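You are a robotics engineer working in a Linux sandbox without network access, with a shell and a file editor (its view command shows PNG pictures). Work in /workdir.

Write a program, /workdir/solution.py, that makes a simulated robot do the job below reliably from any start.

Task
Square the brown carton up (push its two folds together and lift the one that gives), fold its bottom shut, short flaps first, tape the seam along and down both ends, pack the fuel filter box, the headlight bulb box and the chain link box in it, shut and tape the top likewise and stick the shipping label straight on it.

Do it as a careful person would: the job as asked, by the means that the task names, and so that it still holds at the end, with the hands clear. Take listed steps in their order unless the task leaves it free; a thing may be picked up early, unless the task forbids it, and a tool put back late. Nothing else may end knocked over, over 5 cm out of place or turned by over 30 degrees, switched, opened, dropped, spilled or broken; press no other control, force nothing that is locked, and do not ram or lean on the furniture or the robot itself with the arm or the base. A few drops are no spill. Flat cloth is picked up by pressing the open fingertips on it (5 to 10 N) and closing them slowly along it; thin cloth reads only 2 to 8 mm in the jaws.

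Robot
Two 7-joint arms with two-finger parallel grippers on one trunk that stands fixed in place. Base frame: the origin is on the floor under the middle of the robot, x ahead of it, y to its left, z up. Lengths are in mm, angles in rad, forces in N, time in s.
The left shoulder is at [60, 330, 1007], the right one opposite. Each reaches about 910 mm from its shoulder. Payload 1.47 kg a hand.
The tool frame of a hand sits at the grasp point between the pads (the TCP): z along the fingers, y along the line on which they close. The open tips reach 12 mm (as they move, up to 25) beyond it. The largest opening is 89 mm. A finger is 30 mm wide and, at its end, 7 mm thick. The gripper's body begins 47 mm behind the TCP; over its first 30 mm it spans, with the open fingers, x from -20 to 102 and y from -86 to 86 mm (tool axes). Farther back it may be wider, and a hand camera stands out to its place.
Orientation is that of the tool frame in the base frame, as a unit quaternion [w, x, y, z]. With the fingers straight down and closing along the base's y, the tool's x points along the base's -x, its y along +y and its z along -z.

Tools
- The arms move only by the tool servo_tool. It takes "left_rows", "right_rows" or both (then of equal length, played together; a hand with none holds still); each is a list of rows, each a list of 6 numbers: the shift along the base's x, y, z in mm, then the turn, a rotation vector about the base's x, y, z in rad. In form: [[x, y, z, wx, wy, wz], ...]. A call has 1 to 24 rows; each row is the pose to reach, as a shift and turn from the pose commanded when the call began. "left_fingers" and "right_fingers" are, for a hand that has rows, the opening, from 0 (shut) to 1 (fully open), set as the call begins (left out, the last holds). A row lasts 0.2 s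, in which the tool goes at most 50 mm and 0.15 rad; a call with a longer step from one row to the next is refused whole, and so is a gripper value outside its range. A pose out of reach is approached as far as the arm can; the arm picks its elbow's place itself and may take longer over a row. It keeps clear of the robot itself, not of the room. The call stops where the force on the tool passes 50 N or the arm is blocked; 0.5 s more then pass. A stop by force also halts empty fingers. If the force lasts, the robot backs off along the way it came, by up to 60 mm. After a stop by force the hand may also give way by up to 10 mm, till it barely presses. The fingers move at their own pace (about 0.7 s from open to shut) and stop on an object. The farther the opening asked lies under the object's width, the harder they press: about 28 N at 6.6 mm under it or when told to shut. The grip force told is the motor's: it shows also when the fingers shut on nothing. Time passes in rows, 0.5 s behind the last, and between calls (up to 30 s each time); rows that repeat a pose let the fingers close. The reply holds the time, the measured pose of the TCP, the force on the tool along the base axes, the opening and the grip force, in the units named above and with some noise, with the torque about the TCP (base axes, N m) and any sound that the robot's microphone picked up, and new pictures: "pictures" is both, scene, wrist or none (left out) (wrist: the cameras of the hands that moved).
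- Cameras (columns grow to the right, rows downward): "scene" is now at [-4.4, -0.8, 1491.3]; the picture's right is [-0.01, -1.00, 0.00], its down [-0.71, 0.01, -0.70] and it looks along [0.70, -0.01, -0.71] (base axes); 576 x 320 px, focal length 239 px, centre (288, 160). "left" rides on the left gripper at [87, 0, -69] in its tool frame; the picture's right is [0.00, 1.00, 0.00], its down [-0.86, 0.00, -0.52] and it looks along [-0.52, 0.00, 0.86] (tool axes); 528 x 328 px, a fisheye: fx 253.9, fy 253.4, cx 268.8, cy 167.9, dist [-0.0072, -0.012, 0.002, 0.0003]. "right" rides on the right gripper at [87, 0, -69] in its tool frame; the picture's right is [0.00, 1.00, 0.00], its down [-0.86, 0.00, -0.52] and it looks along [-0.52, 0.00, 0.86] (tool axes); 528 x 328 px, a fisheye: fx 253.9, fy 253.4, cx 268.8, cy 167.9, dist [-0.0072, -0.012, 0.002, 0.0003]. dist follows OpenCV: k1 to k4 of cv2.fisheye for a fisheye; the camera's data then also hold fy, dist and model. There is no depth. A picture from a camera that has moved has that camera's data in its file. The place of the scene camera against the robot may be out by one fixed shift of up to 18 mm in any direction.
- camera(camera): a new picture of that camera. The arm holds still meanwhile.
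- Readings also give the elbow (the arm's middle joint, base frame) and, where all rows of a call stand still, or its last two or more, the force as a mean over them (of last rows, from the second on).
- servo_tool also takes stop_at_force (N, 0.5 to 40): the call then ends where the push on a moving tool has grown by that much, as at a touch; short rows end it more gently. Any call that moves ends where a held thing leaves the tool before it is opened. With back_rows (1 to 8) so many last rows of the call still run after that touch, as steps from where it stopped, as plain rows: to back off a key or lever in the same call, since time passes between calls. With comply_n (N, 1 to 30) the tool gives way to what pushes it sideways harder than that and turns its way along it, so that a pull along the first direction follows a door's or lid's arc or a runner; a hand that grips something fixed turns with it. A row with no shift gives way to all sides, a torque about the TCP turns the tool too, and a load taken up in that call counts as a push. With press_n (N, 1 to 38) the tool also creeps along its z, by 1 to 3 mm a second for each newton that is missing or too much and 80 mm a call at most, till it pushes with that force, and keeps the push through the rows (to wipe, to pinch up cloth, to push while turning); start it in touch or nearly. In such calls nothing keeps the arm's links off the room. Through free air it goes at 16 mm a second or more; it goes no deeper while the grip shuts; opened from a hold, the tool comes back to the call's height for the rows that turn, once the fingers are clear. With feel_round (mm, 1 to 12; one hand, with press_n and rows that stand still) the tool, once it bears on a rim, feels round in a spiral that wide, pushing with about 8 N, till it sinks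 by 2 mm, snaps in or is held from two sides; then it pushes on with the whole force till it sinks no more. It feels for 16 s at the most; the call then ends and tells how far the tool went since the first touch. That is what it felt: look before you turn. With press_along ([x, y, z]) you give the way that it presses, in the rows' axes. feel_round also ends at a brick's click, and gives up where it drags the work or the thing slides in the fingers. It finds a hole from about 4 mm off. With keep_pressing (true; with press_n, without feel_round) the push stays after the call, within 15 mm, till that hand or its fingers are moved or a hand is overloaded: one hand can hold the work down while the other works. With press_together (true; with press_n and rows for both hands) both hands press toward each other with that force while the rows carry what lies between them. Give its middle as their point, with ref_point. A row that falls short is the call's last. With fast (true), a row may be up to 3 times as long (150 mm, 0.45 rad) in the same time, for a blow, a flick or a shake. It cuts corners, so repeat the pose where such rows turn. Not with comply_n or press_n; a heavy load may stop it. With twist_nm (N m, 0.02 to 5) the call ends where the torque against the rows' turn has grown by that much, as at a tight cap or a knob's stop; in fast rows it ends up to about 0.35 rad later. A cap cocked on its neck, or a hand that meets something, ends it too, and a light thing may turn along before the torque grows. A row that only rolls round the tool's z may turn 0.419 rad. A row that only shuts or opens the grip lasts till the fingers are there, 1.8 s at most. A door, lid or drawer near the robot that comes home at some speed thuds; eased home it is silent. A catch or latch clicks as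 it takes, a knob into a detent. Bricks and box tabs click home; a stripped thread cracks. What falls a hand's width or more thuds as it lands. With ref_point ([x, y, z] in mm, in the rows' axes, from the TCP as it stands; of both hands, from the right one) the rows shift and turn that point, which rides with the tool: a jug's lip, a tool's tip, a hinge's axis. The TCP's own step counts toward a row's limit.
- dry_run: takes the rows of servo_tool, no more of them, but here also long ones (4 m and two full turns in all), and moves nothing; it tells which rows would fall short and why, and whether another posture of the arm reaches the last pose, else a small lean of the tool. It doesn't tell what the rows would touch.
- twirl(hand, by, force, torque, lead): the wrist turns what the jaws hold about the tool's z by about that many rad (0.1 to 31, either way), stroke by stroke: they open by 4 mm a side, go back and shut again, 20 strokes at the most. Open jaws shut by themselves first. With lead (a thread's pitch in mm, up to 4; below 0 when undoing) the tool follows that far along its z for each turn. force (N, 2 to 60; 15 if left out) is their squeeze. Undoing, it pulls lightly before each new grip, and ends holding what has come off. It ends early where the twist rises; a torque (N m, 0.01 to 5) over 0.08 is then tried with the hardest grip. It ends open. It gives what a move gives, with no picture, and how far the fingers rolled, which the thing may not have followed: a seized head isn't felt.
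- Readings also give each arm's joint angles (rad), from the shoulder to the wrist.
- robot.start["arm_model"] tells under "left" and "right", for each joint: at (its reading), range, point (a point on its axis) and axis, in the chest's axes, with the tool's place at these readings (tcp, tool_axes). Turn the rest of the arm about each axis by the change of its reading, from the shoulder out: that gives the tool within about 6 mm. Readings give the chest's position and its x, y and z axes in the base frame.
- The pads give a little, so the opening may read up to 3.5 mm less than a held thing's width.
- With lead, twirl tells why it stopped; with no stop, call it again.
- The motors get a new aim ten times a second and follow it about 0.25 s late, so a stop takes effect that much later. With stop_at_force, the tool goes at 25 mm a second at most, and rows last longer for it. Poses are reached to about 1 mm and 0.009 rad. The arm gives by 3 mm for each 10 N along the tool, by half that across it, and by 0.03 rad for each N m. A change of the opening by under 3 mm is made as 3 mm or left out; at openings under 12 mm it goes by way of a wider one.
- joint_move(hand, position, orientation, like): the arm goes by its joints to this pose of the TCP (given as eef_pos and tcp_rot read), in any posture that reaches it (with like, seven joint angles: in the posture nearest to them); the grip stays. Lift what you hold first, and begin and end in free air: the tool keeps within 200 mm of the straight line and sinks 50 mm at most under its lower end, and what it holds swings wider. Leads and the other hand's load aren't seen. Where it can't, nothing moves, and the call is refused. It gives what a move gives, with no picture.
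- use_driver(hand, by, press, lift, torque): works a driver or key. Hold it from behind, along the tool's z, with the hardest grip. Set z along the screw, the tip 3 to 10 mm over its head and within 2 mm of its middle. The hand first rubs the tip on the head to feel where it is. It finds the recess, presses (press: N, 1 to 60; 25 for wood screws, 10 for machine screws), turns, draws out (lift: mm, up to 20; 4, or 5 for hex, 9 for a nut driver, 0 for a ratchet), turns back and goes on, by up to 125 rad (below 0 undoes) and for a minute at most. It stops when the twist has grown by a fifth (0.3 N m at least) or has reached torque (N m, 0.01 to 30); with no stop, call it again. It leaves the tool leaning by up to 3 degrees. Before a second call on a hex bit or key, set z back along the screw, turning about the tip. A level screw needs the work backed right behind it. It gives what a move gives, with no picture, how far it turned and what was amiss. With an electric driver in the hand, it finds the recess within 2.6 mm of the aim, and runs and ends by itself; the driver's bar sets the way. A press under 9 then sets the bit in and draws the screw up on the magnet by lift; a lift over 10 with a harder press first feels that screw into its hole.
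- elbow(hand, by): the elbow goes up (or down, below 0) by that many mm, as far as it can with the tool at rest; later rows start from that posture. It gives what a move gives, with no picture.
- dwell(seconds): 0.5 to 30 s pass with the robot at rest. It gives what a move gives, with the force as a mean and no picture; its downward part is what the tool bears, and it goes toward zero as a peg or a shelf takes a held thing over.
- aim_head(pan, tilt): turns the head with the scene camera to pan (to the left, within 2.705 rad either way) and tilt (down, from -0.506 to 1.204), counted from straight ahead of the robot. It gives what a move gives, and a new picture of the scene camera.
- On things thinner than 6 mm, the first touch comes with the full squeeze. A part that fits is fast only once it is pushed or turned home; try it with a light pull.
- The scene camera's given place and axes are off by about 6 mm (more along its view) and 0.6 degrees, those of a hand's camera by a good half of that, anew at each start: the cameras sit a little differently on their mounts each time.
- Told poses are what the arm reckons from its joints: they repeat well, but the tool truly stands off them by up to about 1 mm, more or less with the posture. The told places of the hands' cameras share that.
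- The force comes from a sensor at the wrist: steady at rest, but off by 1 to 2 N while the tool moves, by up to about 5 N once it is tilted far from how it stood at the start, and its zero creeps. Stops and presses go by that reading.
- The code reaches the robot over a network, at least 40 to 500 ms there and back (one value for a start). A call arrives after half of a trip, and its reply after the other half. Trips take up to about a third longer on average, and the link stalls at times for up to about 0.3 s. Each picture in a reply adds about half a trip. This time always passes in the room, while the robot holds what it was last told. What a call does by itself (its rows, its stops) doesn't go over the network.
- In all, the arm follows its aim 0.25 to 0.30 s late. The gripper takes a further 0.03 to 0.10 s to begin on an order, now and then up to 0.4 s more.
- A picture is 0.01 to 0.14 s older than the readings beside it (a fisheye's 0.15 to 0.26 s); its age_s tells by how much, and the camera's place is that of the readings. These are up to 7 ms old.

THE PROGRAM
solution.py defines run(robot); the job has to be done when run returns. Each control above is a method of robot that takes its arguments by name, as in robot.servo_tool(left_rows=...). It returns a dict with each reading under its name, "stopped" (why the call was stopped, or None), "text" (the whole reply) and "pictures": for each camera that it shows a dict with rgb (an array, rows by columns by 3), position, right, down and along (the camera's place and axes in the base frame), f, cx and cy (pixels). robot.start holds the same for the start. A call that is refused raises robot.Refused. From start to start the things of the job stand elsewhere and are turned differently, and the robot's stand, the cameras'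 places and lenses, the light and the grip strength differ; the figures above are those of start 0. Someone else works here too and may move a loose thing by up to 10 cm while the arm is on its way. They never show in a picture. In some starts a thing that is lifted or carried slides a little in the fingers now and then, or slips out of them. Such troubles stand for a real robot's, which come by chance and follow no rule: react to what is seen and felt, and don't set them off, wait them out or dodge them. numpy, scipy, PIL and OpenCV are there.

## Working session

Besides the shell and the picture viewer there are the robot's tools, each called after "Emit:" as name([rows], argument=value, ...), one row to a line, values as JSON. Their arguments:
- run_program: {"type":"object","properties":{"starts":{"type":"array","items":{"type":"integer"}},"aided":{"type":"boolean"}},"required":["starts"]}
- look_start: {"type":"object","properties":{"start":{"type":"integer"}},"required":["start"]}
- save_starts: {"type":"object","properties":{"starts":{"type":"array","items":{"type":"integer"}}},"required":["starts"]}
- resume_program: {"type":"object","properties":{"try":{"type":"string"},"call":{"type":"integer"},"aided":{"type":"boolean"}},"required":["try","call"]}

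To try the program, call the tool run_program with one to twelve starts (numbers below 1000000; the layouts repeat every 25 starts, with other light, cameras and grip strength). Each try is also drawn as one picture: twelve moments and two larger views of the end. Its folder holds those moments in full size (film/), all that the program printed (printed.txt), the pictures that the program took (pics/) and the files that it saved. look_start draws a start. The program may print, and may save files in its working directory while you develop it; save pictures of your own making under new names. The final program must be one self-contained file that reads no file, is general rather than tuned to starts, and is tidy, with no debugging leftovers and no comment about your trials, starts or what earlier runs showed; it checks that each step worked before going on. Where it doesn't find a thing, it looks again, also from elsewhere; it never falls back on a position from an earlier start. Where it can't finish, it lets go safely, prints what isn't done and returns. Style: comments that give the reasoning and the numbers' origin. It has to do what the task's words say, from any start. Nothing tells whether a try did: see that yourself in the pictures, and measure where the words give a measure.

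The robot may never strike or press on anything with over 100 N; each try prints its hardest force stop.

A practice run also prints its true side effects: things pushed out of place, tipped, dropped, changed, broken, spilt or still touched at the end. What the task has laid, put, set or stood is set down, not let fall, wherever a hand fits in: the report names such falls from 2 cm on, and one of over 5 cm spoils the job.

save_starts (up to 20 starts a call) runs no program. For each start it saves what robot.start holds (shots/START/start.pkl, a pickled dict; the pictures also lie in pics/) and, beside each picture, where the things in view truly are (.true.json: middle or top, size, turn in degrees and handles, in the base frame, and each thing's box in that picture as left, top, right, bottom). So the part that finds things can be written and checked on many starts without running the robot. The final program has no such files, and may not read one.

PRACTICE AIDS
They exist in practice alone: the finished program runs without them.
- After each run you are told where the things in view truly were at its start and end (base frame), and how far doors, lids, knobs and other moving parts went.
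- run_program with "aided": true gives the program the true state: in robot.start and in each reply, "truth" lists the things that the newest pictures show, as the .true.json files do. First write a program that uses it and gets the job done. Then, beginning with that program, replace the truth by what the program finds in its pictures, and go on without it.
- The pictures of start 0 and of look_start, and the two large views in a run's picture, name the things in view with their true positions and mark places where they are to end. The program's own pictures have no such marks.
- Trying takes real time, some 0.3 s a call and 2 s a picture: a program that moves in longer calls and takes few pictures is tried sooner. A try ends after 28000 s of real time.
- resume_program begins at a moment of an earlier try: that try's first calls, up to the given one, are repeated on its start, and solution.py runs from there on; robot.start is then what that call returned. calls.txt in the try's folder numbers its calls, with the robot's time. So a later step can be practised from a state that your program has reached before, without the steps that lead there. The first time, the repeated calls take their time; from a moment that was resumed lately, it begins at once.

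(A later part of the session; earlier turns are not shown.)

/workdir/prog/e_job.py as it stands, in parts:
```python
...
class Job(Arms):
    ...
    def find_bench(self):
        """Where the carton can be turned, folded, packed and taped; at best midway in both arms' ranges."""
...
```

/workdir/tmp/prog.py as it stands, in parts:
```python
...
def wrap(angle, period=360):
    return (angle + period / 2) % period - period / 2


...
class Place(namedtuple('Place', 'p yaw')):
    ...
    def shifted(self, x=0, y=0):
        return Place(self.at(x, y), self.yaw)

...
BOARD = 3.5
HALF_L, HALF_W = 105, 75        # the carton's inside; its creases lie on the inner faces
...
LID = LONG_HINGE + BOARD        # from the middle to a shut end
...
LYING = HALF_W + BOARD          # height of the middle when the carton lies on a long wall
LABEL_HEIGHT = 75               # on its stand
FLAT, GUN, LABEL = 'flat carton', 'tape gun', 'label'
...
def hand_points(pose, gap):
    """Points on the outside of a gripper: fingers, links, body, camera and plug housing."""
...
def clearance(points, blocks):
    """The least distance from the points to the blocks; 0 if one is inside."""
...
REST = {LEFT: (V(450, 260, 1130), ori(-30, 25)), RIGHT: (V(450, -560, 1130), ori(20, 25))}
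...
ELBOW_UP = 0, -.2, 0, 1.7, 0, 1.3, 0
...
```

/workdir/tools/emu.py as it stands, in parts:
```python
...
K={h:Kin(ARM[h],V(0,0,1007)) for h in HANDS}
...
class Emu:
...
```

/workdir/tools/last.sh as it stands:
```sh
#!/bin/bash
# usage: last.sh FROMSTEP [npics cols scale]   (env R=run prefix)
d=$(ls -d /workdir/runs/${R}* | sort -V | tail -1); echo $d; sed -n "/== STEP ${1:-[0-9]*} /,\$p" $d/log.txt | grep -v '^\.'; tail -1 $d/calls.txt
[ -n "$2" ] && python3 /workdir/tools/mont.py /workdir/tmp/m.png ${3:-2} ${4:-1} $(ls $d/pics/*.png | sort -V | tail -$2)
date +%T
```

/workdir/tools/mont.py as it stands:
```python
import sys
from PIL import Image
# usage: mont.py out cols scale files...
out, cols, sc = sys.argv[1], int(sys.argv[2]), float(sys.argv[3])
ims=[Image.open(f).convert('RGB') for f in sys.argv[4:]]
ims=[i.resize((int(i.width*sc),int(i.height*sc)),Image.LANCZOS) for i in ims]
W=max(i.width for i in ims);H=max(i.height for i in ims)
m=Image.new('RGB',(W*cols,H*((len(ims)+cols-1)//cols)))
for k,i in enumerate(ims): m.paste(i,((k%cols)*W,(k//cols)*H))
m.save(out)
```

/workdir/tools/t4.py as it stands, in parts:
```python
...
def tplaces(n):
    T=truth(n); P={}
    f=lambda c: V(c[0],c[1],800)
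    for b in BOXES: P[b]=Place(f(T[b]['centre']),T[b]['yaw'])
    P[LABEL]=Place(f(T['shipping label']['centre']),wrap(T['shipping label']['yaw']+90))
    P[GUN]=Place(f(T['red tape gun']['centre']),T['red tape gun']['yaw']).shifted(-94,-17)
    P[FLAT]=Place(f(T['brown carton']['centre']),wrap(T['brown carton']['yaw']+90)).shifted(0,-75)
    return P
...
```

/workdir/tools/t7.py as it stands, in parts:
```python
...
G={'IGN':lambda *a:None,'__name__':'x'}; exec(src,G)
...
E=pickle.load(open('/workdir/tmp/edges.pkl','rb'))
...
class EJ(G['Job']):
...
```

```bash
cd /workdir && sed -n 341,700p prog/e_job.py; cat prog/z_dev.py
```

```text
            self.rest(hand)
        self.measure(after)

    def descend(self, poses):
        """Lowers both hands beside the carton, gently, in case it has been moved."""
        if self.path(together([poses]), touch=6):
            raise Setback('a hand met something on its way down beside the carton')

    def stand_up(self):
        self.bench, needed = self.find_bench()
        self.clear_away(needed)
        self.quarter_turn(TUBE, BOTTOM_OPEN)

    # ------------------------------------------------------------ folding

    def shut(self, before, after):
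        if not self.hold:
            self.measure(before)
            self.fold(self.carton.raised(before.middle))
            self.stance, self.hold = after, 'seam'
        self.measure(after)

    def fold(self, middle):
        """Folds the carton's upper four flaps; the left hand then holds them.

        A flap takes 4 N and the carton weighs 1 N, so every push is balanced by the other hand or comes from above.
        Flaps spring half way back, so each is held until the next one covers it.
        """
        yaw = middle.yaw

        def left_short(angle):      # the fingertips' end face rolls over the flap from its upper edge to its lower one
            upper = angle < 32
            point = on_flap(middle, -Y, angle, np.interp(angle, [32, 90], [68, 56]) - (0 if upper else 30), -12)
            return put(point, ori(yaw - 90, 58), (15 if upper else -15, 0, TIP))

        def right_short(angle):     # one finger folds this flap, and the other comes down on the left one
            return pressing(on_flap(middle, Y, angle, HALF_L - OPEN / 2, -12), yaw, 10, OPEN, 1)
        start = {LEFT: left_short(-12), RIGHT: right_short(-12)}
        self.travel({hand: moved(pose, 45 * UP) for hand, pose in start.items()}, self.over(), {LEFT: 0, RIGHT: OPEN})
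        self.descend(start)
        idle = self.force(RIGHT)[2]
        self.path({LEFT: [left_short(a) for a in (0, 15, 30, 45, 60, 75, 90, 90, 90, 90)],
                   RIGHT: [right_short(a) for a in (0, 15, 30, 42, 48, 52, 56, 70, 82, 95)]}, step=6)
        if self.force(RIGHT)[2] - idle < 1.5:
            raise Setback('the short flaps are not under the fingers')

        # The far flap is pressed on its edge and drawn in by friction; from 45 degrees on it keeps the short ones down.
        self.shift(LEFT, middle.at(0, 40, 110) - middle.p)
        self.move(LEFT, far_flap_pose(middle, 0, 30), far_flap_pose(middle, 0, 8))
        depths = {0: 12, 10: 12, 22: 10, 30: 8, 38: 6, 45: 5, 60: 4, 75: 4, 90: 8}
        self.move(LEFT, *(far_flap_pose(middle, a, -depth) for a, depth in depths.items() if a <= 45), step=4)
        self.shift(RIGHT, 110 * UP, step=15)
        self.move(LEFT, *(far_flap_pose(middle, a, -depth) for a, depth in depths.items() if a > 45), step=6)
        far = pressing(middle.at(42, -5, LID), yaw + 95, 50)        # with the knuckles out of the near flap's arc
        self.travel({RIGHT: moved(far, 15 * UP)}, self.over() - 30, {RIGHT: 0})
        if abs(self.bear(RIGHT, far, 15)) > 7:
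            raise Setback('the far flap is not down')

        # One left finger folds the near flap, and the other comes down on the far one.
        def near(angle):
            return pressing(on_flap(middle, X, angle, HALF_W - 24, 70), yaw - 90, 45, 48, 1)
        self.travel({LEFT: near(-12)}, self.over() - 20, {LEFT: 48})
        idle = self.force(LEFT)[2]
        self.move(LEFT, *(near(a) for a in range(0, 91, 15)), step=6)
        if not -3 < self.bear(LEFT, near(90), 15, idle) < 8:
            raise Setback('the flaps are not shut')
        self.shift(RIGHT, middle.at(0, -60, 60) - middle.p)

    # ------------------------------------------------------------ taping

    def pick_gun(self, tilt):
        self.rest(RIGHT)
        self.close_in(RIGHT, GUN, lambda: gun_grasp(self.places[GUN], tilt), 130)
        pose = gun_grasp(self.places[GUN], tilt)
        self.move(RIGHT, moved(pose, 60 * UP), gap=60)
        self.reach_down(RIGHT, GUN, pose)
        self.gun_home = self.gun_home or self.places[GUN]
        self.take(RIGHT, GUN, [23])

    def tidy_gun(self):
        """Sees that the gun is back in its place. If it has slipped out it is fetched, from straight above."""
        for _ in range(3):
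            if not self.gun_home:
                return
            gun, home = self.locate(GUN), self.gun_home
            if norm(gun.p - home.p) < 20 and abs(wrap(gun.yaw - home.yaw)) < 8:
                self.gun_home = None
            else:
                self.pick_gun(0)
                self.holding[RIGHT] = gun_grasp(home, 0)
                self.put_back(RIGHT)
        raise Setback('the tape gun is not in its place')

    def hold_aside(self, middle):
        """Puts the left hand beside the seam, where it keeps the carton from tipping under the roller."""
        *way, hold = way_aside(middle)
        if self.hold:
            self.shift(LEFT, middle.at(0, 10, 35) - middle.p, step=15)
            self.shift(LEFT, -60 * X)
        self.hold = None
        self.move(LEFT, *way, gap=0)
        self.unwind(LEFT, way[-1], ELBOW_BACK)
        self.move(LEFT, moved(hold, 12 * UP))
        self.bear(LEFT, hold, 15)
        self.hold = 'aside'

    def release_lid(self):
        hold, self.hold = self.hold, None
        if hold == 'aside':
            self.move(LEFT, *way_aside(self.carton.raised(self.stance.middle))[::-1])

    def tape(self, after):
        self.tidy_gun()
        if not self.hold:       # a second strip, over one that fell short
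            self.measure(after)
            self.hold_aside(self.carton.raised(after.middle))
        middle = self.carton.raised(after.middle)
        self.pick_gun(GUN_TILT)
        self.keep_bearing(LEFT)         # a touch of either hand makes both give way
        # Half a turn of the wrist points the gun down. Midway the elbow is set so that the wrist has the range for it.
        lifted, midway = self.aim[RIGHT], (self.carton.at(0, -310, 265), ori(0, GUN_TILT, -90))
        self.picture(RIGHT)
        self.move(RIGHT, midway, step=30, turn=.1)
        self.unwind(RIGHT, midway, ELBOW_OUT)
        try:
            self.run_tape(middle)
        finally:
            with contextlib.suppress(Setback):      # a gun lost on the way back is fetched later
                if self.holding[RIGHT]:
                    self.picture(RIGHT)
                    self.lift_gun_off(middle)
                    self.move(RIGHT, (middle.at(0, -280, 290), midway[1]), step=30, turn=.1)
                    self.unwind(RIGHT, self.aim[RIGHT])
                    self.move(RIGHT, midway, lifted, step=30, turn=.1)
        self.let_go()
        self.release_lid()
        self.stance = after
        self.check_tape()

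    def run_tape(self, middle):
        """Rolls the tape on by feel, and cuts it."""
        # What the gun's own weight does to the force and to the arm, at both ends of its range of pitch.
        yaw, idle, sag = middle.yaw, {}, {}
        for pitch, pose in ((40, (self.aim[RIGHT][0], gun_pose(middle.p, yaw, 40)[1])),
                            (95, gun_pose(middle.at(0, -150, -10), yaw, 95))):
            self.move(RIGHT, pose, step=30, turn=.1)
            self.wait()
            idle[pitch], sag[pitch] = self.force(RIGHT), self.pose(RIGHT)[0] - pose[0]
        self.picture(RIGHT)
        error = -8 * Y              # of the carton's and the roller's places, as felt so far; at first on the safe side

        def roll_to(point, normal, pitch):
            """Tape takes hold from 4 N on. On the walls the lever is long, and much more would pry the jaws open."""
            newtons = 5.3 + 2.2 * normal[2]
            part = (pitch - 40) / 55
            give = part * GIVE[95] + (1 - part) * GIVE[40]
            for _ in range(10):
                roller = middle.at(*point + error - newtons * give @ normal) - part * sag[95] - (1 - part) * sag[40]
                self.move(RIGHT, gun_pose(roller, yaw, pitch), step=4, turn=.06)
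                force = (self.force(RIGHT) - part * idle[95] - (1 - part) * idle[40]) @ Rz(yaw) * (Y + UP)
                felt = unit(force + normal)
                excess = force @ felt - newtons
                error[:] += np.clip(.7 * excess * (felt @ give @ felt), -3, 3) * felt
                if force @ felt > 4.4 and excess < 4:
                    return
            raise Setback('the roller lost the carton')

        self.heard = ''
        for point, normal, pitch in tape_stroke():
            roll_to(point, normal, pitch)
            if point[1] == -30 and self.hold == 'seam':     # from here on the tape holds the flaps
                if 'rip' not in self.heard:
                    raise Setback('no tape is heard coming off the roll')
                self.hold_aside(middle)
                roll_to(point, normal, pitch)
        for pitch in (46, 52, 56):  # raising the handle brings the blade to the tape
            self.move(RIGHT, gun_pose(middle.at(*point + error - 5 * normal) - sag[40], yaw, pitch), turn=.05)
            if 'snap' in self.heard:
                return

    def lift_gun_off(self, middle):
        """Takes the roller from anywhere on its stroke to above the carton's right end."""
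        y, z, pitch = roller_place(middle, self.aim[RIGHT])
        y, z = np.clip(1.17 * y, -150, 140), z + 30
        self.move(RIGHT, *(gun_pose(middle.at(0, y, height), middle.yaw, max(pitch, 55)) for height in (z, 100)), step=12)
        self.move(RIGHT, gun_pose(middle.at(0, -100, 110), middle.yaw, 60), step=30, turn=.1)

    def check_tape(self):
        """Looks at the seam from above and from both ends, as glare hides the tape in any one view."""
        pics = [self.measure(self.stance)]
        middle, tails = self.carton.raised(self.stance.middle), []
        for hand in (RIGHT, LEFT):
            pics.append(self.look(hand, middle.at(0, SIDE[hand] * 290), 250, self.over()))
            tails += [taped(pics[-1], middle, SIDE[hand] * (HALF_L + BOARD), z) for z in (36, 18)]
        seam = [any(taped(pic, middle, y, LID) for pic in pics) for y in range(-90, 91, 30)]
        if not all(seam + tails):
            raise Setback('the tape does not run along the seam and down both ends')

    # ------------------------------------------------------------ packing

    def contents(self):
        """For each slot, the boxes that are seen in it."""
        pic = self.measure(TOP_OPEN)
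        return {slot: [name for name, box in BOXES.items() if colour_area(
            pic, box.colour, self.carton.shifted(y=slot.y).raised(50), (HALF_W - 5, 45)) > 250] for slot in SLOTS}

    def pack(self, name):
        """Puts a box on the floor of the carton if there is room, or else on what is there."""
        box, contents = BOXES[name], self.contents()
        if not any(name in names for names in contents.values()):      # as it may, after slipping from the fingers
            floors = {slot: FLOOR + sum(BOXES[other].height for other in contents[slot]) for slot in SLOTS}
            slot = min(SLOTS, key=lambda slot: (floors[slot] > FLOOR, floors[slot] + box.height > CEILING))
            ways = [(turn, slot.tilt, slot.grip) for turn in (0, 180)]
            if not self.box_grip(name, ways):
                self.park(name, footprint(self.carton, HALF_W, HALF_L))
            self.pick_box(name, ways)
            above = [slot_pose(self.carton, box, slot, floor) for floor in (205, 190, 145, 100)]
            self.travel({LEFT: above[0]}, self.over(), step=30)
            self.picture(LEFT)
            if self.move(LEFT, *above[1:], touch=6):
                raise Setback(f'the {name} met the carton')
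            self.set_down(LEFT, slot_pose(self.carton, box, slot, floors[slot]), min(self.gap(LEFT) + 6, WIDEST_GAP), floors[slot] + 1)
            self.shift(LEFT, 30 * UP, step=8)
            self.move(LEFT, *above[::-1], gap=30, step=20)
            if not any(name in names for names in self.contents().values()):
                raise Setback(f'the {name} is not seen in the carton')
        del self.places[name]

    # ------------------------------------------------------------ labelling

    def pick_label(self):
        self.rest(RIGHT)
        label = self.locate(LABEL)
        self.places[LABEL] = Place(label.p, wrap(label.yaw, 180))
        skew = min(22 - self.places[LABEL].yaw, 0)      # pointing farther left, the wrist would be over the carton
        self.travel({LEFT: (LEVEL[0], REST[LEFT][1])}, self.over())
        self.unwind(LEFT, self.aim[LEFT])
        self.move(LEFT, (LEVEL[0], LEVEL[1] @ Rz(90)), LEVEL)
        self.close_in(LEFT, LABEL, lambda: label_grasp(self.places[LABEL].shifted(-35), LABEL_HEIGHT, 62, skew), 90)
        label = self.places[LABEL]
        self.move(LEFT, label_grasp(label.shifted(-35), LABEL_HEIGHT - 6, 62, skew), gap=30, step=20)
        # The slanting jaws rise before they shut, or they would lever the label against its stand.
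        self.move(LEFT, *(label_grasp(label, LABEL_HEIGHT + z, 62, skew) for z in (-4, 7)), step=8)
        self.grip(LEFT, 0)
        self.move(LEFT, label_grasp(label, LABEL_HEIGHT + 40, 75, skew), step=4)
        self.shift(LEFT, 100 * UP, step=20)
        if spot_near(self.picture(LEFT), LABEL, label, 14, 6):
            raise Setback('the label is still on its stand')
        self.label_skew = skew

    def stick_label(self):
        """The label's far end droops and lands first. Its near end sticks to the lower finger, so the right hand
        pins it to the carton while the left one slides off.
        """
        self.measure(TOP_TAPED)
        if self.label_skew is None:
            self.pick_label()
        target, top, skew = Place(self.carton.p, self.carton.yaw - 90), TOP_TAPED.top, self.label_skew
        self.move(LEFT, LEVEL, label_grasp(target, top + 110, 70, skew), step=25, turn=.1)
        self.move(LEFT, label_grasp(target, top + 70, 70, skew), step=20)

        def pat(y, above):
            return pressing(self.carton.at(0, y, top + above), self.carton.yaw + 90, 35, 30)
        self.travel({RIGHT: pat(-110, 40)}, self.over(), {RIGHT: 30})
        if colour_area(self.picture(RIGHT), 'white', self.carton.shifted(y=-25).raised(top + 45), (30, 15)) < 700:
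            self.label_skew = None
            raise Setback('the label is not in the fingers')
        self.move(LEFT, label_grasp(target, top + 14, 70, skew), step=6)
        self.move(RIGHT, pat(-30, 25))
        self.move(RIGHT, pat(-30, -7), step=8)
        self.move(LEFT, label_grasp(target, top + 18, 70, skew), gap=13)
        self.label_skew = None
        self.move(LEFT, label_grasp(target.shifted(-36), top + 18, 70, skew), step=6)
        self.move(LEFT, label_grasp(target.shifted(-70), top + 80, 70, skew + 20), LEVEL)
        self.move(RIGHT, pat(-30, 8), *(pat(y, above) for y in (5, 45) for above in (8, -6, 8)), pat(0, 60), step=15)
        self.move(RIGHT, pat(-80, 100))
        score, place = match(self.picture(RIGHT), label_model(top), target, 35, 15)
        if score < MODELS[LABEL][1] or abs(wrap(place.yaw - target.yaw)) > 5:
            raise Setback('the label is not seen lying straight on the carton')

    # ------------------------------------------------------------ the whole

    def let_go(self):
        """Frees the hands without dropping or dragging anything; only a hand that holds the flaps down stays."""
        for hand in (RIGHT,) if self.hold else (RIGHT, LEFT):
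            for action in (self.put_back, self.rest):
                with contextlib.suppress(Setback, self.robot.Refused):
                    action(hand)

    def steps(self):
        return [('find the things', self.survey),
                ('square the carton up', self.square),
                ('stand it bottom up', self.stand_up),
                ('fold the bottom shut', self.shut, BOTTOM_OPEN, BOTTOM_SHUT),
                ('tape the bottom', self.tape, BOTTOM_TAPED),
                ('lay the tape gun aside', self.tidy_gun),
                ('lay the carton on its side', self.quarter_turn, BOTTOM_TAPED, ON_SIDE),
                ('stand it on its bottom', self.quarter_turn, ON_SIDE, TOP_OPEN),
                *((f'pack the {name}', self.pack, name) for name in BOXES),
                ('fold the top shut', self.shut, TOP_OPEN, TOP_SHUT),
                ('tape the top', self.tape, TOP_TAPED),
                ('stick the label on', self.stick_label),
                ('leave the tape gun in its place', self.tidy_gun)]


def run(robot):
    job = Job(robot)
    steps = job.steps()
    for number, (name, step, *arguments) in enumerate(steps):
        for _ in range(TRIES):
            try:
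                step(*arguments)
                break
            except (Setback, robot.Refused) as why:
                print(f'Could not {name}: {why}')
                job.let_go()
        else:
            with contextlib.suppress(Setback):
                job.release_lid()
            job.let_go()
            print('Not done: ' + '; '.join(step[0] for step in steps[number:]))
            return
    print('The carton is packed, taped and labelled.')


# ================================================================ DEV HARNESS
import pickle, base64, sys, traceback, time, zlib
np.set_printoptions(precision=1, suppress=True, linewidth=250)
_log = open('log.txt', 'w')
def log(*a): print(*a, file=_log, flush=True)
def _f(v, n=0): return ','.join('%.*f' % (n, x) for x in v)
class Spy:
    def __init__(s, robot, n): s.r = robot; s.start = robot.start; s.Refused = robot.Refused; s.n = n; s.last = dict(robot.start); s.job = None; s.recs = []
    def __getattr__(s, name):
        def f(**kw):
            fr = sys._getframe(1); chain = []
            while fr:
                if fr.f_code.co_name not in ('call', 'path', 'move', 'shift', '<lambda>', 'run', '<module>') and fr.f_code.co_filename == __file__: chain.append('%s:%d' % (fr.f_code.co_name, fr.f_lineno))
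                fr = fr.f_back
            chain += ['dev:0'] * 2
            try: rep = getattr(s.r, name)(**kw)
            finally: s.n += 1
            s.last.update(rep); d = s.last
            T = {t['name'].replace('brown carton ', ''): t for t in rep.get('truth') or []}
            o = ' '.join('%s%.0f' % (''.join(w[0] for w in n.split()), t['now']) for n, t in sorted(T.items()) if abs(t.get('now', 0)) > 1.5 and n not in ('back wall', 'right wall'))
            c = T.get('brown carton')
            if c: o += ' C %s y%.0f t%.0f' % (_f(c['centre']), c['yaw'], c['tilt'])
            if chain[0].startswith(('pack', 'set_down', 'park', 'take', 'carry')) or chain[1].startswith(('pack', 'set_down', 'park')): o += ''.join(' %s %s y%.0f t%.0f' % (n[:2], _f(T[n]['centre']), T[n]['yaw'], T[n]['tilt']) for n in BOXES if n in T and norm(V(*T[n]['centre'])[:2] - d['left_eef_pos'][:2]) < 70)
            hands = [h for h in HANDS if h + '_rows' in kw or kw.get('hand') == h or kw.get('camera') == h]
            txt = ''
            for h in HANDS:
                F = V(*d[h + '_force'])
                if h in hands: txt += ' %s[%s|F %s|g%.0f]' % (h[0].upper(), _f(d[h + '_eef_pos']), _f(F, 1), d[h + '_finger_gap'])
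                elif norm(F) > 4: txt += ' %s[F %s]' % (h[0], _f(F))
                q = V(*d[h + '_joint angles'])
                if h in hands and (abs(q[[0, 2, 4, 6]]).max() > 2.95 or q[5] < -1.55 or q[3] > 2.75): txt += ' !q ' + _f(q, 1)
                if h + '_rows' in kw and not rep['stopped']:
                    e = norm(V(*d[h + '_eef_pos']) - s.job.aim[h][0] - kw[h + '_rows'][-1][:3])
                    if e > 6 + norm(F): txt += ' !short %.0f q %s' % (e, _f(q, 1))
            st = rep.get('stopped')
            if o == getattr(s, 'o', None): o = ''
            else: s.o = o
            dull = chain[0].split(':')[0] in ('wait', 'picture', 'travel', 'unwind') and '!' not in txt and not st and not rep.get('heard') and all(norm(d[h + '_force']) < 6 for h in hands)
            who = [c for c in chain if c.split(':')[0] not in ('wait', 'picture', 'travel', 'look', 'grip', 'rest')][0]
            log('.' if dull else '', s.n, who, chain[0][:4] if chain[0] != who else '', txt, o, 'heard ' + str(rep['heard']) if rep.get('heard') else '', ('touch' if 'as was asked' in st else '!STOP ' + st[:150]) if st else '')
            s.recs.append((s.n, chain, {k: v for k, v in d.items() if k not in ('pictures', 'truth', 'arm_model')}, T))
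            if name == 'camera': pickle.dump((rep['pictures'][kw['camera']], T, s.recs[-1][2], dict(s.job.mount)), open('p%03d.pkl' % s.n, 'wb'))
            s.T = T
            return rep
        return f
_match = match
def match(pic, model, guess, reach, spread):
    score, place = _match(pic, model, guess, reach, spread)
    name = next((n for n, m in MODELS.items() if any(x is model for x in m[0])), None) or next((s.name for s in (TUBE, TOP_OPEN, TOP_SHUT, TOP_TAPED, ON_SIDE) if s.model is model), '?') + ' z%.0f' % (guess.p[2] - TABLE)
    log('.' if reach > 300 else '', '# match', name, '%.2f' % score, _f(place.p[:2], 1), '%.1f' % place.yaw, 'moved', _f((place.p - guess.p)[:2], 1))
    return score, place
_taped = taped
def taped(pic, middle, y, z):
    f = lambda xs: np.median(tones(pic, V([middle.at(x, y, z) for x in xs])) @ V(0, 1, -1))
    print('%.2f' % (f(range(-14, 15, 2)) - f([s * x for s in (-1, 1) for x in range(40, 66, 3)])), file=_log, end=' tape\n' if z == 18 else ' ')
    return _taped(pic, middle, y, z)
_area = colour_area
def colour_area(pic, colour, *a):
    v = _area(pic, colour, *a); print(colour, v, file=_log, end=' area\n' if colour in ('green', 'white') else ' '); return v
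def snap(job, hand, p, R):
    job.travel({hand: (p, R)}, job.over()); job.picture(hand)
def run(robot):
    state = pickle.loads(zlib.decompress(base64.b64decode(DEV['state']))) if DEV.get('state') else None
    spy = Spy(robot, state['n'] if state else 0); job = spy.job = Job(spy)
    def unpack(v):
        if isinstance(v, dict): return {k: unpack(x) for k, x in v.items()}
        if isinstance(v, str) and v.startswith('Stance '): return next(s for s in globals().values() if isinstance(s, Stance) and s.name == v[7:])
        return Place(v[1], v[2]) if isinstance(v, tuple) and len(v) == 3 and isinstance(v[0], str) and v[0] == 'Place' else v
    def pack(v):
        if isinstance(v, dict): return {k: pack(x) for k, x in v.items()}
        if isinstance(v, Stance): return 'Stance ' + v.name
        return ('Place', v.p, v.yaw) if isinstance(v, Place) else v
    if state: job.__dict__.update(unpack(state['job']))
    try:
        for i, (name, step, *args) in enumerate(job.steps()):
            if i < DEV['first']: continue
            pickle.dump({'n': spy.n, 'job': pack({k: v for k, v in job.__dict__.items() if k not in ('robot', 'readings', 'first_pics')})}, open('state%d.pkl' % i, 'wb'))
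            if i > DEV['last']: log('== END before', i, 'call', spy.n); break
            log('== STEP', i, name, 'call', spy.n, '%.0fs' % spy.last['clock'])
            for attempt in range(DEV['tries']):
                try: step(*args); break
                except (Setback, robot.Refused) as why:
                    log('!! SETBACK', name, why); print('SETBACK', name, str(why)[:100])
                    spy.camera(camera='scene')
                    if DEV['tries'] > 1: job.let_go()
            else: return
        if DEV.get('after'): exec(DEV['after'], globals(), {'job': job, 'spy': spy})
    except Exception:
        log(traceback.format_exc()); print('EXC', traceback.format_exc()[-300:])
    finally:
        if DEV['last'] < 13: spy.camera(camera='scene'); robot.aim_head(pan=2.6, tilt=0)
        pickle.dump(spy.recs, open('recs.pkl', 'wb'))
```

```bash
cd /workdir/tools && cat t7.py all.sh sub.py sum.sh build.py
```

```text
"""whole job on the kinematic stand-in"""
import emu, re, sys
from emu import *
from t4 import tplaces
np.set_printoptions(precision=1,suppress=True,linewidth=200)
src=open('/workdir/tmp/prog.py').read()
src=re.sub(r"raise Setback\((?!'there is no room|f'the fingers have no)","IGN(",src).replace('error[:] +=','error[:] += 0 *').replace('if 2.5 < push < 8','if 1')
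G={'IGN':lambda *a:None,'__name__':'x'}; exec(src,G)
G.update(spot_near=lambda *a:None,colour_area=lambda *a:9999,match=lambda p,m,g,*a:(1,g))
E=pickle.load(open('/workdir/tmp/edges.pkl','rb'))
ARMS=[20]
class EJ(G['Job']):
    def picture(s,h): return None
    def park(s,name,k): print('P:'+name[:4],end=' '); super().park(name,k)
    def locate(s,name):
        hand,d=(RIGHT,370) if name in (FLAT,GUN) else (LEFT,320)
        s.look(hand,s.places[name].p,d,s.over()); return s.places[name]
    def measure(s,*st):
        if st[0] is not s.stance and len(st)==1 and s.bench: s.carton=s.bench
        s.stance=st[0]
        if not s.hold: s.rest(LEFT)
        s.look(RIGHT,s.carton.at(0,s.stance.aside,s.stance.top),s.stance.distance,s.over())
    def reach_down(s,hand,name,pose): s.move(hand,pose)
    def confirm(s,*a): pass
    def keep_bearing(s,h): pass
    def contents(s):
        s.measure(G['TOP_OPEN']); a,b,c=BOXES
        return {G['SLOTS'][0]:[n for n in (a,c) if n not in s.places],G['SLOTS'][1]:[n for n in (b,) if n not in s.places]}
    def close_in(s,hand,name,grasp,hover): s.travel({hand:moved(grasp(),hover*UP)},s.over())
    def bear(s,hand,pose,*a): s.move(hand,pose); return 0
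    def check_tape(s,*a): pass
    def check_label(s,*a): pass
    def check_hold(s,*a): pass
    def check_packed(s,*a): pass
    def lay_out(s):
        for i in range(20):
            flat=s.places[FLAT]; (t,needed),end,angle=s.plan_flat(flat)
            if s.clear_away(needed): continue
            if norm(t.p-flat.p)>5: s.places[FLAT]=t
            elif angle: s.places[FLAT]=G['swung'](flat,end,angle)
            else: s.rest(LEFT); s.locate(FLAT); return flat
    def shift(s,hand,by,**k): return super().shift(hand,by*(20/36 if k.get('touch') else 1),**k)
    def call(s,c,**k):
        n=len(s.robot.trace); r=super().call(c,**k); fr=sys._getframe(1)
        while fr.f_code.co_name in ('path','move','shift','travel','look','grip','bear'): fr=fr.f_back
        who='%s:%d'%(fr.f_code.co_name,fr.f_lineno); blocks=s.others('')
        for q,err in s.robot.trace[n:]:
            pts={}; hp={}
            if err>5 and not who.startswith('rest'): s.note(who,'ERR',-err,' '.join('%s%s'%(h[0],q[h]) for h in HANDS if h+'_rows' in k))
            for h in HANDS:
                p,R,P,A=K[h].fk(q[h]); z=R[:,2]
                pts[h]=np.vstack([np.linspace(P[3],P[5],8),P[5]+A[5]*15,P[5]-A[5]*15,np.linspace(p-247*z,p-175*z,3)])
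                hp[h]=np.vstack([pts[h],p+R@CAMERA,np.linspace(p-175*z,p-70*z,4)])
                if h+'_rows' not in k: continue
                m=np.minimum(q[h]-K[h].rng[:,0],K[h].rng[:,1]-q[h])
                if m.min()<.3 and not who.startswith('rest'): s.note(who,h[0]+'J%d'%(m.argmin()+1),m.min())
                c=min(clearance(pts[h],blocks),pts[h][:,2].min()-800)-45
                if c<12 and not who.startswith(('set_down','pack','rest')): s.note(who,h[0]+'link',c)
            D=norm(hp[LEFT][:,None]-hp[RIGHT][None],axis=2); c=D.min()-90
            if c<ARMS[0]: s.note(who,'arms',c,'%d,%d'%np.unravel_index(D.argmin(),D.shape))
        return r
    def note(s,who,what,v,extra=''):
        if v<s.notes.get((who,what),(99,))[0]: s.notes[who,what]=v,extra
def sim(n,last=99,skip=()):
    q={h:K[h].ik(*REST[h],ELBOW_UP,pull=0)[0] for h in HANDS}
    j=EJ(Emu(q)); j.places={k:G['Place'](*v) for k,v in tplaces(n).items()}; j.near_edge,j.left_edge=E[n]; out=[]
    for i,(name,step,*args) in enumerate(j.steps()):
        if not i or i>last or i in skip: continue
        j.notes={}
        try: step(*args)
        except G['Setback'] as e: out.append('%d !!%s'%(i,e)); break
        out+=['%d:%s %s %.2g %s'%(i,*k,*v) for k,v in j.notes.items()]
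    return out,j
def plan(n):
    o,j=sim(n,5,(3,4)); print(n,j.bench.p[:2],'; '.join(o)) if j.bench else print(n,o)
if __name__=='__main__':
    for n in map(int,sys.argv[1:]) if sys.argv[1:] else range(25): print(n,'; '.join(sim(n)[0]))
#!/bin/bash
cd /workdir; python3 tools/build.py; cd tools; for i in 0 1; do python3 t7.py $(seq $i 2 24) > ../tmp/o$i.txt & done; wait; cat ../tmp/o[01].txt | python3 -c "
import sys,re
o=[]
for l in sys.stdin:
    m=re.match(r'((?:P:\w+ )*)(\d+) (.*)',l); p,n,r=m.groups()
    keep=[x[:34].strip() for x in r.strip().split('; ') if '!!' in x or 'ERR' in x or re.search(r'link -|arms -(9|1\d|2\d)|J\d 0.0',x)]
    if keep: o.append((int(n),p,keep[:4]))
for x in sorted(o): print(*x)
"
P='/workdir/prog/'
A,B,C,D,J,Z=[P+n for n in ('a_base.py','b_vision.py','c_arms.py','d_poses.py','e_job.py','z_dev.py')]
def sub(f,a,b,n=1):
    s=open(f).read(); assert s.count(a)==n,(f,a,s.count(a)); open(f,'w').write(s.replace(a,b))
def between(f,a,b,new):
    """replace from the start of a up to (not including) b"""
    s=open(f).read(); assert s.count(a)==1,(a,s.count(a)); i=s.index(a); j=s.index(b,i); open(f,'w').write(s[:i]+new+s[j:])
#!/bin/bash
# usage: sum.sh RUNPREFIX : only trouble lines
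for d in /workdir/runs/$1*; do echo "== ${d##*/} $(grep -c . $d/calls.txt) calls; $(grep '== ' $d/log.txt | tail -1)"; grep '!\|thud\|Traceback\|Error' $d/log.txt | grep -v '^ [0-9]* \(square\|fold\|make_way\).*left the tool' | sed 's/; the commanded pose.*//; s/ b[bt]f[0-9]* .*\( C [0-9]\)/\1/' | cut -c1-${W:-170} | head -${N:-12}; done; date +%T
"""build.py final | build.py FIRST LAST [RUN] [tries=N] [after=CODE]"""
import sys, glob, pickle, base64, zlib
src='\n'.join(open(f).read() for f in sorted(glob.glob('/workdir/prog/[a-y]_*.py')))
open('/workdir/tmp/prog.py','w').write(src)
a=[x for x in sys.argv[1:] if '=' not in x]; kw=dict(x.split('=',1) for x in sys.argv[1:] if '=' in x)
if not a: sys.exit()
if a[0]!='final':
    dev={'first':int(a[0]),'last':int(a[1]),'tries':int(kw.get('tries',1)),'after':kw.get('after')}
    if len(a)>2:
        d=glob.glob('/workdir/runs/%s*'%a[2])[0]; raw=open(d+'/state%s.pkl'%a[0],'rb').read()
        dev['state']=base64.b64encode(zlib.compress(raw)).decode(); print('resume try',d.split('/')[-1],'call',pickle.loads(raw)['n'])
    src+=open('/workdir/prog/z_dev.py').read().replace('__file__','run.__code__.co_filename')+'\nDEV = %r\n'%dev
open('/workdir/solution.py','w').write(src); compile(src,'s','exec')
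```

```bash
cd /workdir/tools && R=056_start57 ./last.sh 13 | cut -c1-260 | head -40
```

```text
/workdir/runs/056_start57
0.23 0.09 0.71 0.01 0.67 0.11 0.64 0.44 0.61 0.67 == STEP 13 stick the label on call 592 1041s
 # match with its top taped z103 0.68 546.8,-180.8 -0.4 moved -0.0,-0.7
 # match label 0.86 722.5,-60.5 0.5 moved -6.0,-0.5
 608 pick_label:1322   L[525,125,1010|F 3.7,4.5,0.6|g89]   
 # match label 0.85 720.0,-57.5 0.5 moved -2.5,3.0
 612 pick_label:1325   L[627,-58,911|F -1.6,9.0,39.3|g27]   
 613 pick_label:1327   L[656,-64,911|F -5.0,0.6,21.8|g28] bbf90 btf90 fbf90 ftf90 lbf90 ltf90 lw89 rtf90 C 652,-186,850 y-91 t89  
 614 pick_label:1328 grip  L[658,-60,907|F 0.2,1.3,18.2|g0] bbf90 btf90 fbf90 ftf90 lbf90 ltf90 lw89 rtf90 C 652,-185,852 y-91 t90  
 615 pick_label:1329   L[656,-60,925|F 0.4,3.1,5.4|g0] bbf90 btf90 fbf90 ftf90 lbf90 ltf90 lw89 rtf90 C 653,-186,850 y-92 t90  
 616 pick_label:1330   L[657,-58,1022|F 3.8,2.8,-0.2|g0]   
 # match label 0.85 722.0,-59.0 0.5 moved 2.0,-1.5
!! SETBACK stick the label on the label is still on its stand
 619 dev:0   l[F 4,3,0] btf90 ftf90 ltf90 lw89 rtf90 C 653,-186,850 y-92 t90  
 # match with its top taped z103 0.69 573.7,-183.9 -2.0 moved 26.9,-3.1
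 # match label 0.85 722.5,-60.0 0.5 moved -6.5,0.5
 635 pick_label:1322   L[525,125,1010|F 4.1,4.2,-0.9|g89]   
 # match label 0.85 719.9,-57.5 0.5 moved -2.5,2.5
 639 pick_label:1325   L[626,-59,906|F 1.9,4.2,32.8|g30]   
 640 pick_label:1327   L[654,-62,906|F -6.0,2.0,17.8|g30] btf90 ftf90 ltf90 lw89 rtf90 C 679,-190,850 y-93 t90  
 641 pick_label:1328 grip  L[654,-62,906|F -6.0,1.9,18.1|g0]   
 642 pick_label:1329   L[657,-58,921|F 3.5,2.9,-0.7|g0] btf90 ftf90 ltf90 lw89 rtf90 C 679,-192,850 y-92 t90  
 643 pick_label:1330   L[657,-58,1021|F 4.0,2.8,-0.4|g0]   
 # match label 0.63 721.2,-60.4 2.0 moved 1.3,-2.9
 646 stick_label:1343   L[575,-122,1021|F 2.3,5.6,0.0|g0] !q 0.5,1.1,-0.4,0.6,-1.5,-1.3,3.1   
 647 stick_label:1344   L[576,-122,982|F 2.2,5.5,-0.2|g0]   
white 0 area
!! SETBACK stick the label on the label is not in the fingers
 651 dev:0   l[F 2,5,-0]   
 655 let_go:1372 trav  L[573,-122,1031|F 2.0,5.5,-0.1|g0] !q 0.5,1.1,-0.4,0.7,-1.5,-1.3,3.1 !short 413 q 0.5,1.1,-0.4,0.7,-1.5,-1.3,3.1   
 # match with its top taped z103 0.68 599.8,-189.3 -2.0 moved 26.1,-5.4
 # match label 0.71 734.9,-59.1 -1.0 moved -3.0,1.5
 670 pick_label:1322   L[525,125,1010|F 4.3,4.4,-0.1|g89]   
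 # match label 0.62 720.0,-60.3 3.5 moved -14.9,-1.3
 674 locate:797 trav  L[664,-39,1005|F 2.5,2.9,0.3|g89] !short 30 q 0.4,1.1,0.9,0.4,2.2,-1.1,-2.1   
!! SETBACK stick the label on a pose is out of reach
 675 dev:0     
 676 let_go:1372 trav  L[664,-40,1008|F 2.6,2.6,-0.5|g89] !short 388 q 0.4,1.1,0.9,0.5,2.2,-1.1,-2.1   
678 1197.0 s dwell
06:44:32
```

```bash
cd /workdir/tools && python3 build.py && cat > t10.py <<'EOF'
from t7 import *
for n in range(25):
    j=EJ(Emu({h:K[h].ik(*REST[h],ELBOW_UP,pull=0)[0] for h in HANDS})); j.places={k:G['Place'](*v) for k,v in tplaces(n).items()}; j.near_edge,j.left_edge=E[n]
    try: b,_=j.find_bench()
    except Exception as e: print(n,e); continue
    L=j.places[LABEL]; L=G['Place'](L.p,wrap(L.yaw,180)); skew=min(22-L.yaw,0)
    pts=np.vstack([hand_points(G['label_grasp'](L.shifted(x),LABEL_HEIGHT-6,62,skew),30) for x in (-35,-17,0)])
    c=clearance(pts,[G['Block'](b,LYING,HALF_L+BOARD,2*LID)])
    g=j.places[GUN]
    print(n,'edge %.0f'%j.near_edge,'bench',b.p[:2],'label',L.p[:2],'%.0f'%L.yaw,'gun',g.p[:2],'%.0f'%g.yaw,'clear %.0f'%c)
EOF
python3 t10.py
```

```text
0 edge 451 bench [ 540. -180.] label [673.  78.] -1 gun [ 587.1 -616.4] 23 clear 91
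1 edge 403 bench [ 500. -190.] label [655.  67.] 12 gun [ 549.  -594.6] 11 clear 45
2 edge 355 bench [ 500. -180.] label [622.  40.] 0 gun [ 469.4 -609.1] 10 clear 50
3 edge 451 bench [ 540. -180.] label [719. 104.] 2 gun [ 578.6 -580.7] 15 clear 107
4 edge 403 bench [ 500. -180.] label [646.  83.] 19 gun [ 494.4 -503.5] 4 clear 30
5 edge 397 bench [ 520. -210.] label [651. 123.] -20 gun [ 522.9 -589.7] -5 clear 220
6 edge 355 bench [ 490. -190.] label [597.  61.] -8 gun [ 455.2 -555.7] 13 clear 104
7 edge 448 bench [ 540. -180.] label [722. -60.] 0 gun [ 569.4 -709.1] 10 clear 0
8 edge 349 bench [ 500. -200.] label [617.  -7.] 7 gun [ 483.3 -637.3] 16 clear 5
9 edge 355 bench [ 480. -180.] label [590.  61.] -22 gun [ 466.3 -663.6] 1 clear 129
10 edge 403 bench [ 500. -180.] label [668. -39.] 3 gun [ 533.5 -687.7] -2 clear 0
11 edge 451 bench [ 540. -180.] label [722. -10.] 0 gun [ 569.4 -659.1] 10 clear 5
12 edge 403 bench [ 500. -180.] label [669. -40.] -8 gun [ 518.3 -663.6] 21 clear 5
13 edge 349 bench [ 500. -180.] label [622.  40.] 0 gun [ 469.4 -609.1] 10 clear 50
14 edge 451 bench [ 540. -180.] label [722.  40.] 0 gun [ 569.4 -609.1] 10 clear 50
15 edge 403 bench [ 500. -180.] label [647.  45.] 0 gun [ 515.7 -583.1] -6 clear 55
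16 edge 400 bench [ 500. -180.] label [672. -10.] 0 gun [ 519.4 -659.1] 10 clear 5
17 edge 403 bench [ 490. -200.] label [672. -10.] 0 gun [ 515.  -702.6] 11 clear 20
18 edge 355 bench [ 500. -180.] label [622.  90.] 0 gun [ 482.5 -538.4] -10 clear 100
19 edge 352 bench [ 440. -230.] label [536. -18.] -6 gun [ 482.8 -679.1] 5 clear 59
20 edge 403 bench [ 500. -180.] label [672.  40.] 0 gun [ 519.4 -609.1] 10 clear 50
21 edge 352 bench [ 470. -180.] label [571.  60.] 35 gun [ 475.  -538.8] 27 clear 5
22 edge 358 bench [ 460. -230.] label [556. -19.] -8 gun [ 443.3 -657.7] 6 clear 64
23 edge 400 bench [ 500. -200.] label [671. 113.] -5 gun [ 527.9 -570.2] 18 clear 157
24 edge 355 bench [ 450. -210.] label [558.  -2.] 3 gun [ 471.7 -575.3] 2 clear 28
```

```bash
cd /workdir/tools && grep -n 'SETBACK\|== STEP' ../runs/056_start56/log.txt | cut -c1-150; n=$(grep -n 'SETBACK' ../runs/056_start56/log.txt | head -1 | cut -d: -f1); sed -n "$((n-14)),$((n+70))p" ../runs/056_start56/log.txt | grep -v '^\.\|# match' | cut -c1-190
```

```text
1:== STEP 0 find the things call 0 0s
84:== STEP 1 square the carton up call 52 83s
132:== STEP 2 stand it bottom up call 94 177s
156:== STEP 3 fold the bottom shut call 114 224s
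184:== STEP 4 tape the bottom call 139 286s
307:0.24 0.26 0.22 0.20 0.31 0.50 0.62 == STEP 5 lay the tape gun aside call 256 491s
312:== STEP 6 lay the carton on its side call 259 494s
339:== STEP 7 stand it on its bottom call 282 548s
363:== STEP 8 pack the fuel filter box call 302 597s
409:== STEP 9 pack the headlight bulb box call 333 660s
455:== STEP 10 pack the chain link box call 364 724s
501:== STEP 11 fold the top shut call 395 785s
528:== STEP 12 tape the top call 419 846s
547:!! SETBACK tape the top the right hand has lost its load
700:0.20 0.22 0.19 0.19 0.29 0.50 0.64 == STEP 13 stick the label on call 578 1122s
748:== STEP 14 leave the tape gun in its place call 619 1201s
 426 pick_gun:1159   l[F -1,0,12] R[487,-549,893|F 0.4,-0.8,-0.7|g60]   
 427 reach_down:873   l[F -1,0,12] R[487,-550,833|F 0.6,-0.5,-0.3|g60]   
 430 take:913 grip  l[F -1,0,12] R[488,-550,833|F -0.6,-0.2,-0.3|g22]   
 431 take:918   l[F -1,0,12] R[488,-549,913|F 0.8,-0.5,-4.5|g22] bbf90 btf90 fbf90 ftf90 lbf90 ltf90 lw90 rtf90 C 571,-190,850 y-90 t90 fu 493,-141,830 y-89 t0 ch 494,-142,866 y91 t0  
 432 keep_bearing:577   L[492,-116,925|F -2.9,1.8,15.2|g48] r[F 1,-0,-5] bbf90 btf90 fbf90 ftf90 lbf90 ltf90 lw90 rtf90 C 571,-190,850 y-90 t90  
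 435 tape:1207   l[F -1,1,6] R[492,-527,987|F 1.0,-0.5,-0.6|g0] bbf90 btf86 fbf90 ftf85 lbf90 ltf90 lw90 rtf89 C 571,-190,850 y-90 t90  !STOP stopped in row 8 (right hand): the held thing le
!! SETBACK tape the top the right hand has lost its load
 436 dev:0   l[F -1,1,6] bbf90 btf86 fbf90 ftf85 lbf90 ltf89 lw90 rtf89 C 571,-190,850 y-90 t90  
 449 pick_gun:1159   l[F -1,1,6] R[482,-662,893|F 0.7,-0.5,0.5|g60]   
 450 reach_down:873   l[F -1,1,6] R[482,-662,833|F 0.7,-0.9,0.8|g60]   
 453 take:913 grip  l[F -1,1,6] R[482,-662,833|F 1.0,-0.9,0.7|g22]   
 454 take:918   l[F -1,1,6] R[483,-662,913|F 0.8,-0.8,-3.8|g22] bbf90 btf85 fbf90 ftf84 lbf90 ltf89 lw90 rtf89 C 571,-190,850 y-90 t90 fu 493,-142,830 y-89 t0 ch 494,-143,866 y91 t0  
 457 set_down:923   l[F -1,1,6] R[488,-549,844|F 0.8,-0.8,-3.5|g22]   
 458 set_down:923   l[F -2,1,4] R[488,-550,834|F 0.8,-1.0,-2.6|g22] bbf90 btf81 fbf90 ftf80 lbf90 ltf89 lw90 rtf89 C 571,-190,850 y-90 t90 fu 493,-142,830 y-89 t0 ch 494,-143,866 y91 t0  tou
 459 set_down:927 grip  l[F -2,1,4] R[488,-550,834|F 0.8,-0.6,0.5|g57]   
 460 put_back:935   l[F -2,2,5] R[488,-549,913|F 0.9,-0.3,0.3|g57] bbf90 btf81 fbf90 ftf80 lbf90 ltf89 lw90 rtf89 C 571,-190,850 y-90 t90  
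 470 pick_gun:1159   l[F -1,0,5] R[489,-550,893|F 0.4,-0.4,-0.5|g60]   
 471 reach_down:873   l[F -1,0,5] R[489,-550,833|F 0.7,-0.5,-0.4|g60]   
 474 take:913 grip  l[F -1,0,5] R[489,-550,833|F 0.8,-0.6,-0.4|g22]   
 475 take:918   l[F -1,0,5] R[489,-550,913|F 0.6,-0.6,-4.3|g22] bbf90 btf80 fbf90 ftf79 lbf90 ltf89 lw90 rtf89 C 571,-190,850 y-90 t90 fu 493,-142,830 y-89 t0 ch 494,-143,866 y91 t0  
 476 keep_bearing:577   L[496,-117,933|F -1.9,1.0,6.8|g47] !short 26 q 0.7,0.3,-0.1,2.0,1.2,0.6,-1.8 r[F 0,-1,-5] bbf90 btf83 fbf90 ftf81 lbf90 ltf89 lw90 rtf89 C 571,-190,850 y-90 t90  
 477 keep_bearing:577   L[496,-117,929|F -2.1,1.1,7.7|g47] !short 26 q 0.7,0.3,-0.1,1.9,1.2,0.6,-1.8 r[F 0,-1,-5] bbf90 btf87 fbf90 ftf86 lbf90 ltf90 lw90 rtf90 C 571,-190,850 y-90 t90  
 478 keep_bearing:577   L[496,-117,926|F -1.4,0.5,8.8|g47] !short 27 q 0.7,0.3,-0.1,2.0,1.2,0.6,-1.8 r[F 0,-1,-5] bbf90 btf90 fbf90 ftf89 lbf90 ltf90 lw90 rtf90 C 571,-190,850 y-90 t90  
 479 keep_bearing:577   L[496,-117,926|F -2.7,2.0,13.3|g47] !short 30 q 0.7,0.3,-0.0,2.0,1.2,0.6,-1.8 r[F 0,-1,-5]   
 482 tape:1207   l[F -2,2,13] R[496,-503,1065|F 0.7,-0.6,-4.5|g22]   
 485 run_tape:1230   l[F -2,2,13] R[496,-502,1065|F 0.5,-0.8,-4.9|g22]   
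 487 run_tape:1230   l[F -3,2,13] R[490,-393,1040|F 0.8,-0.5,-4.1|g22]   
 491 roll_to:1243   l[F -2,1,13] R[491,-363,1039|F 0.4,-0.4,-4.4|g22]   
 492 roll_to:1243   l[F -2,1,13] R[490,-361,1039|F 0.4,-1.6,-4.3|g22]   
 493 roll_to:1243   l[F -2,2,13] R[490,-358,1039|F 0.3,-3.0,-4.1|g22]   
 494 roll_to:1243   l[F -2,2,13] R[490,-356,1039|F 0.7,-3.9,-4.6|g22]   
 495 roll_to:1243   l[F -2,2,13] R[491,-355,1039|F 0.2,-4.5,-4.0|g22]  heard rip 
 496 roll_to:1243   l[F -2,1,13] R[491,-354,1039|F 0.4,-5.3,-3.5|g22]   
 497 roll_to:1243   l[F -2,2,13] R[490,-353,1048|F 0.5,-5.6,-5.0|g22]  heard rip 
 498 roll_to:1243   l[F -2,2,13] R[490,-353,1059|F 0.3,-5.4,-4.9|g22]  heard snap, rip 
 499 roll_to:1243   l[F -2,1,12] R[490,-353,1072|F 0.5,-5.2,-4.7|g22]  heard rip 
```

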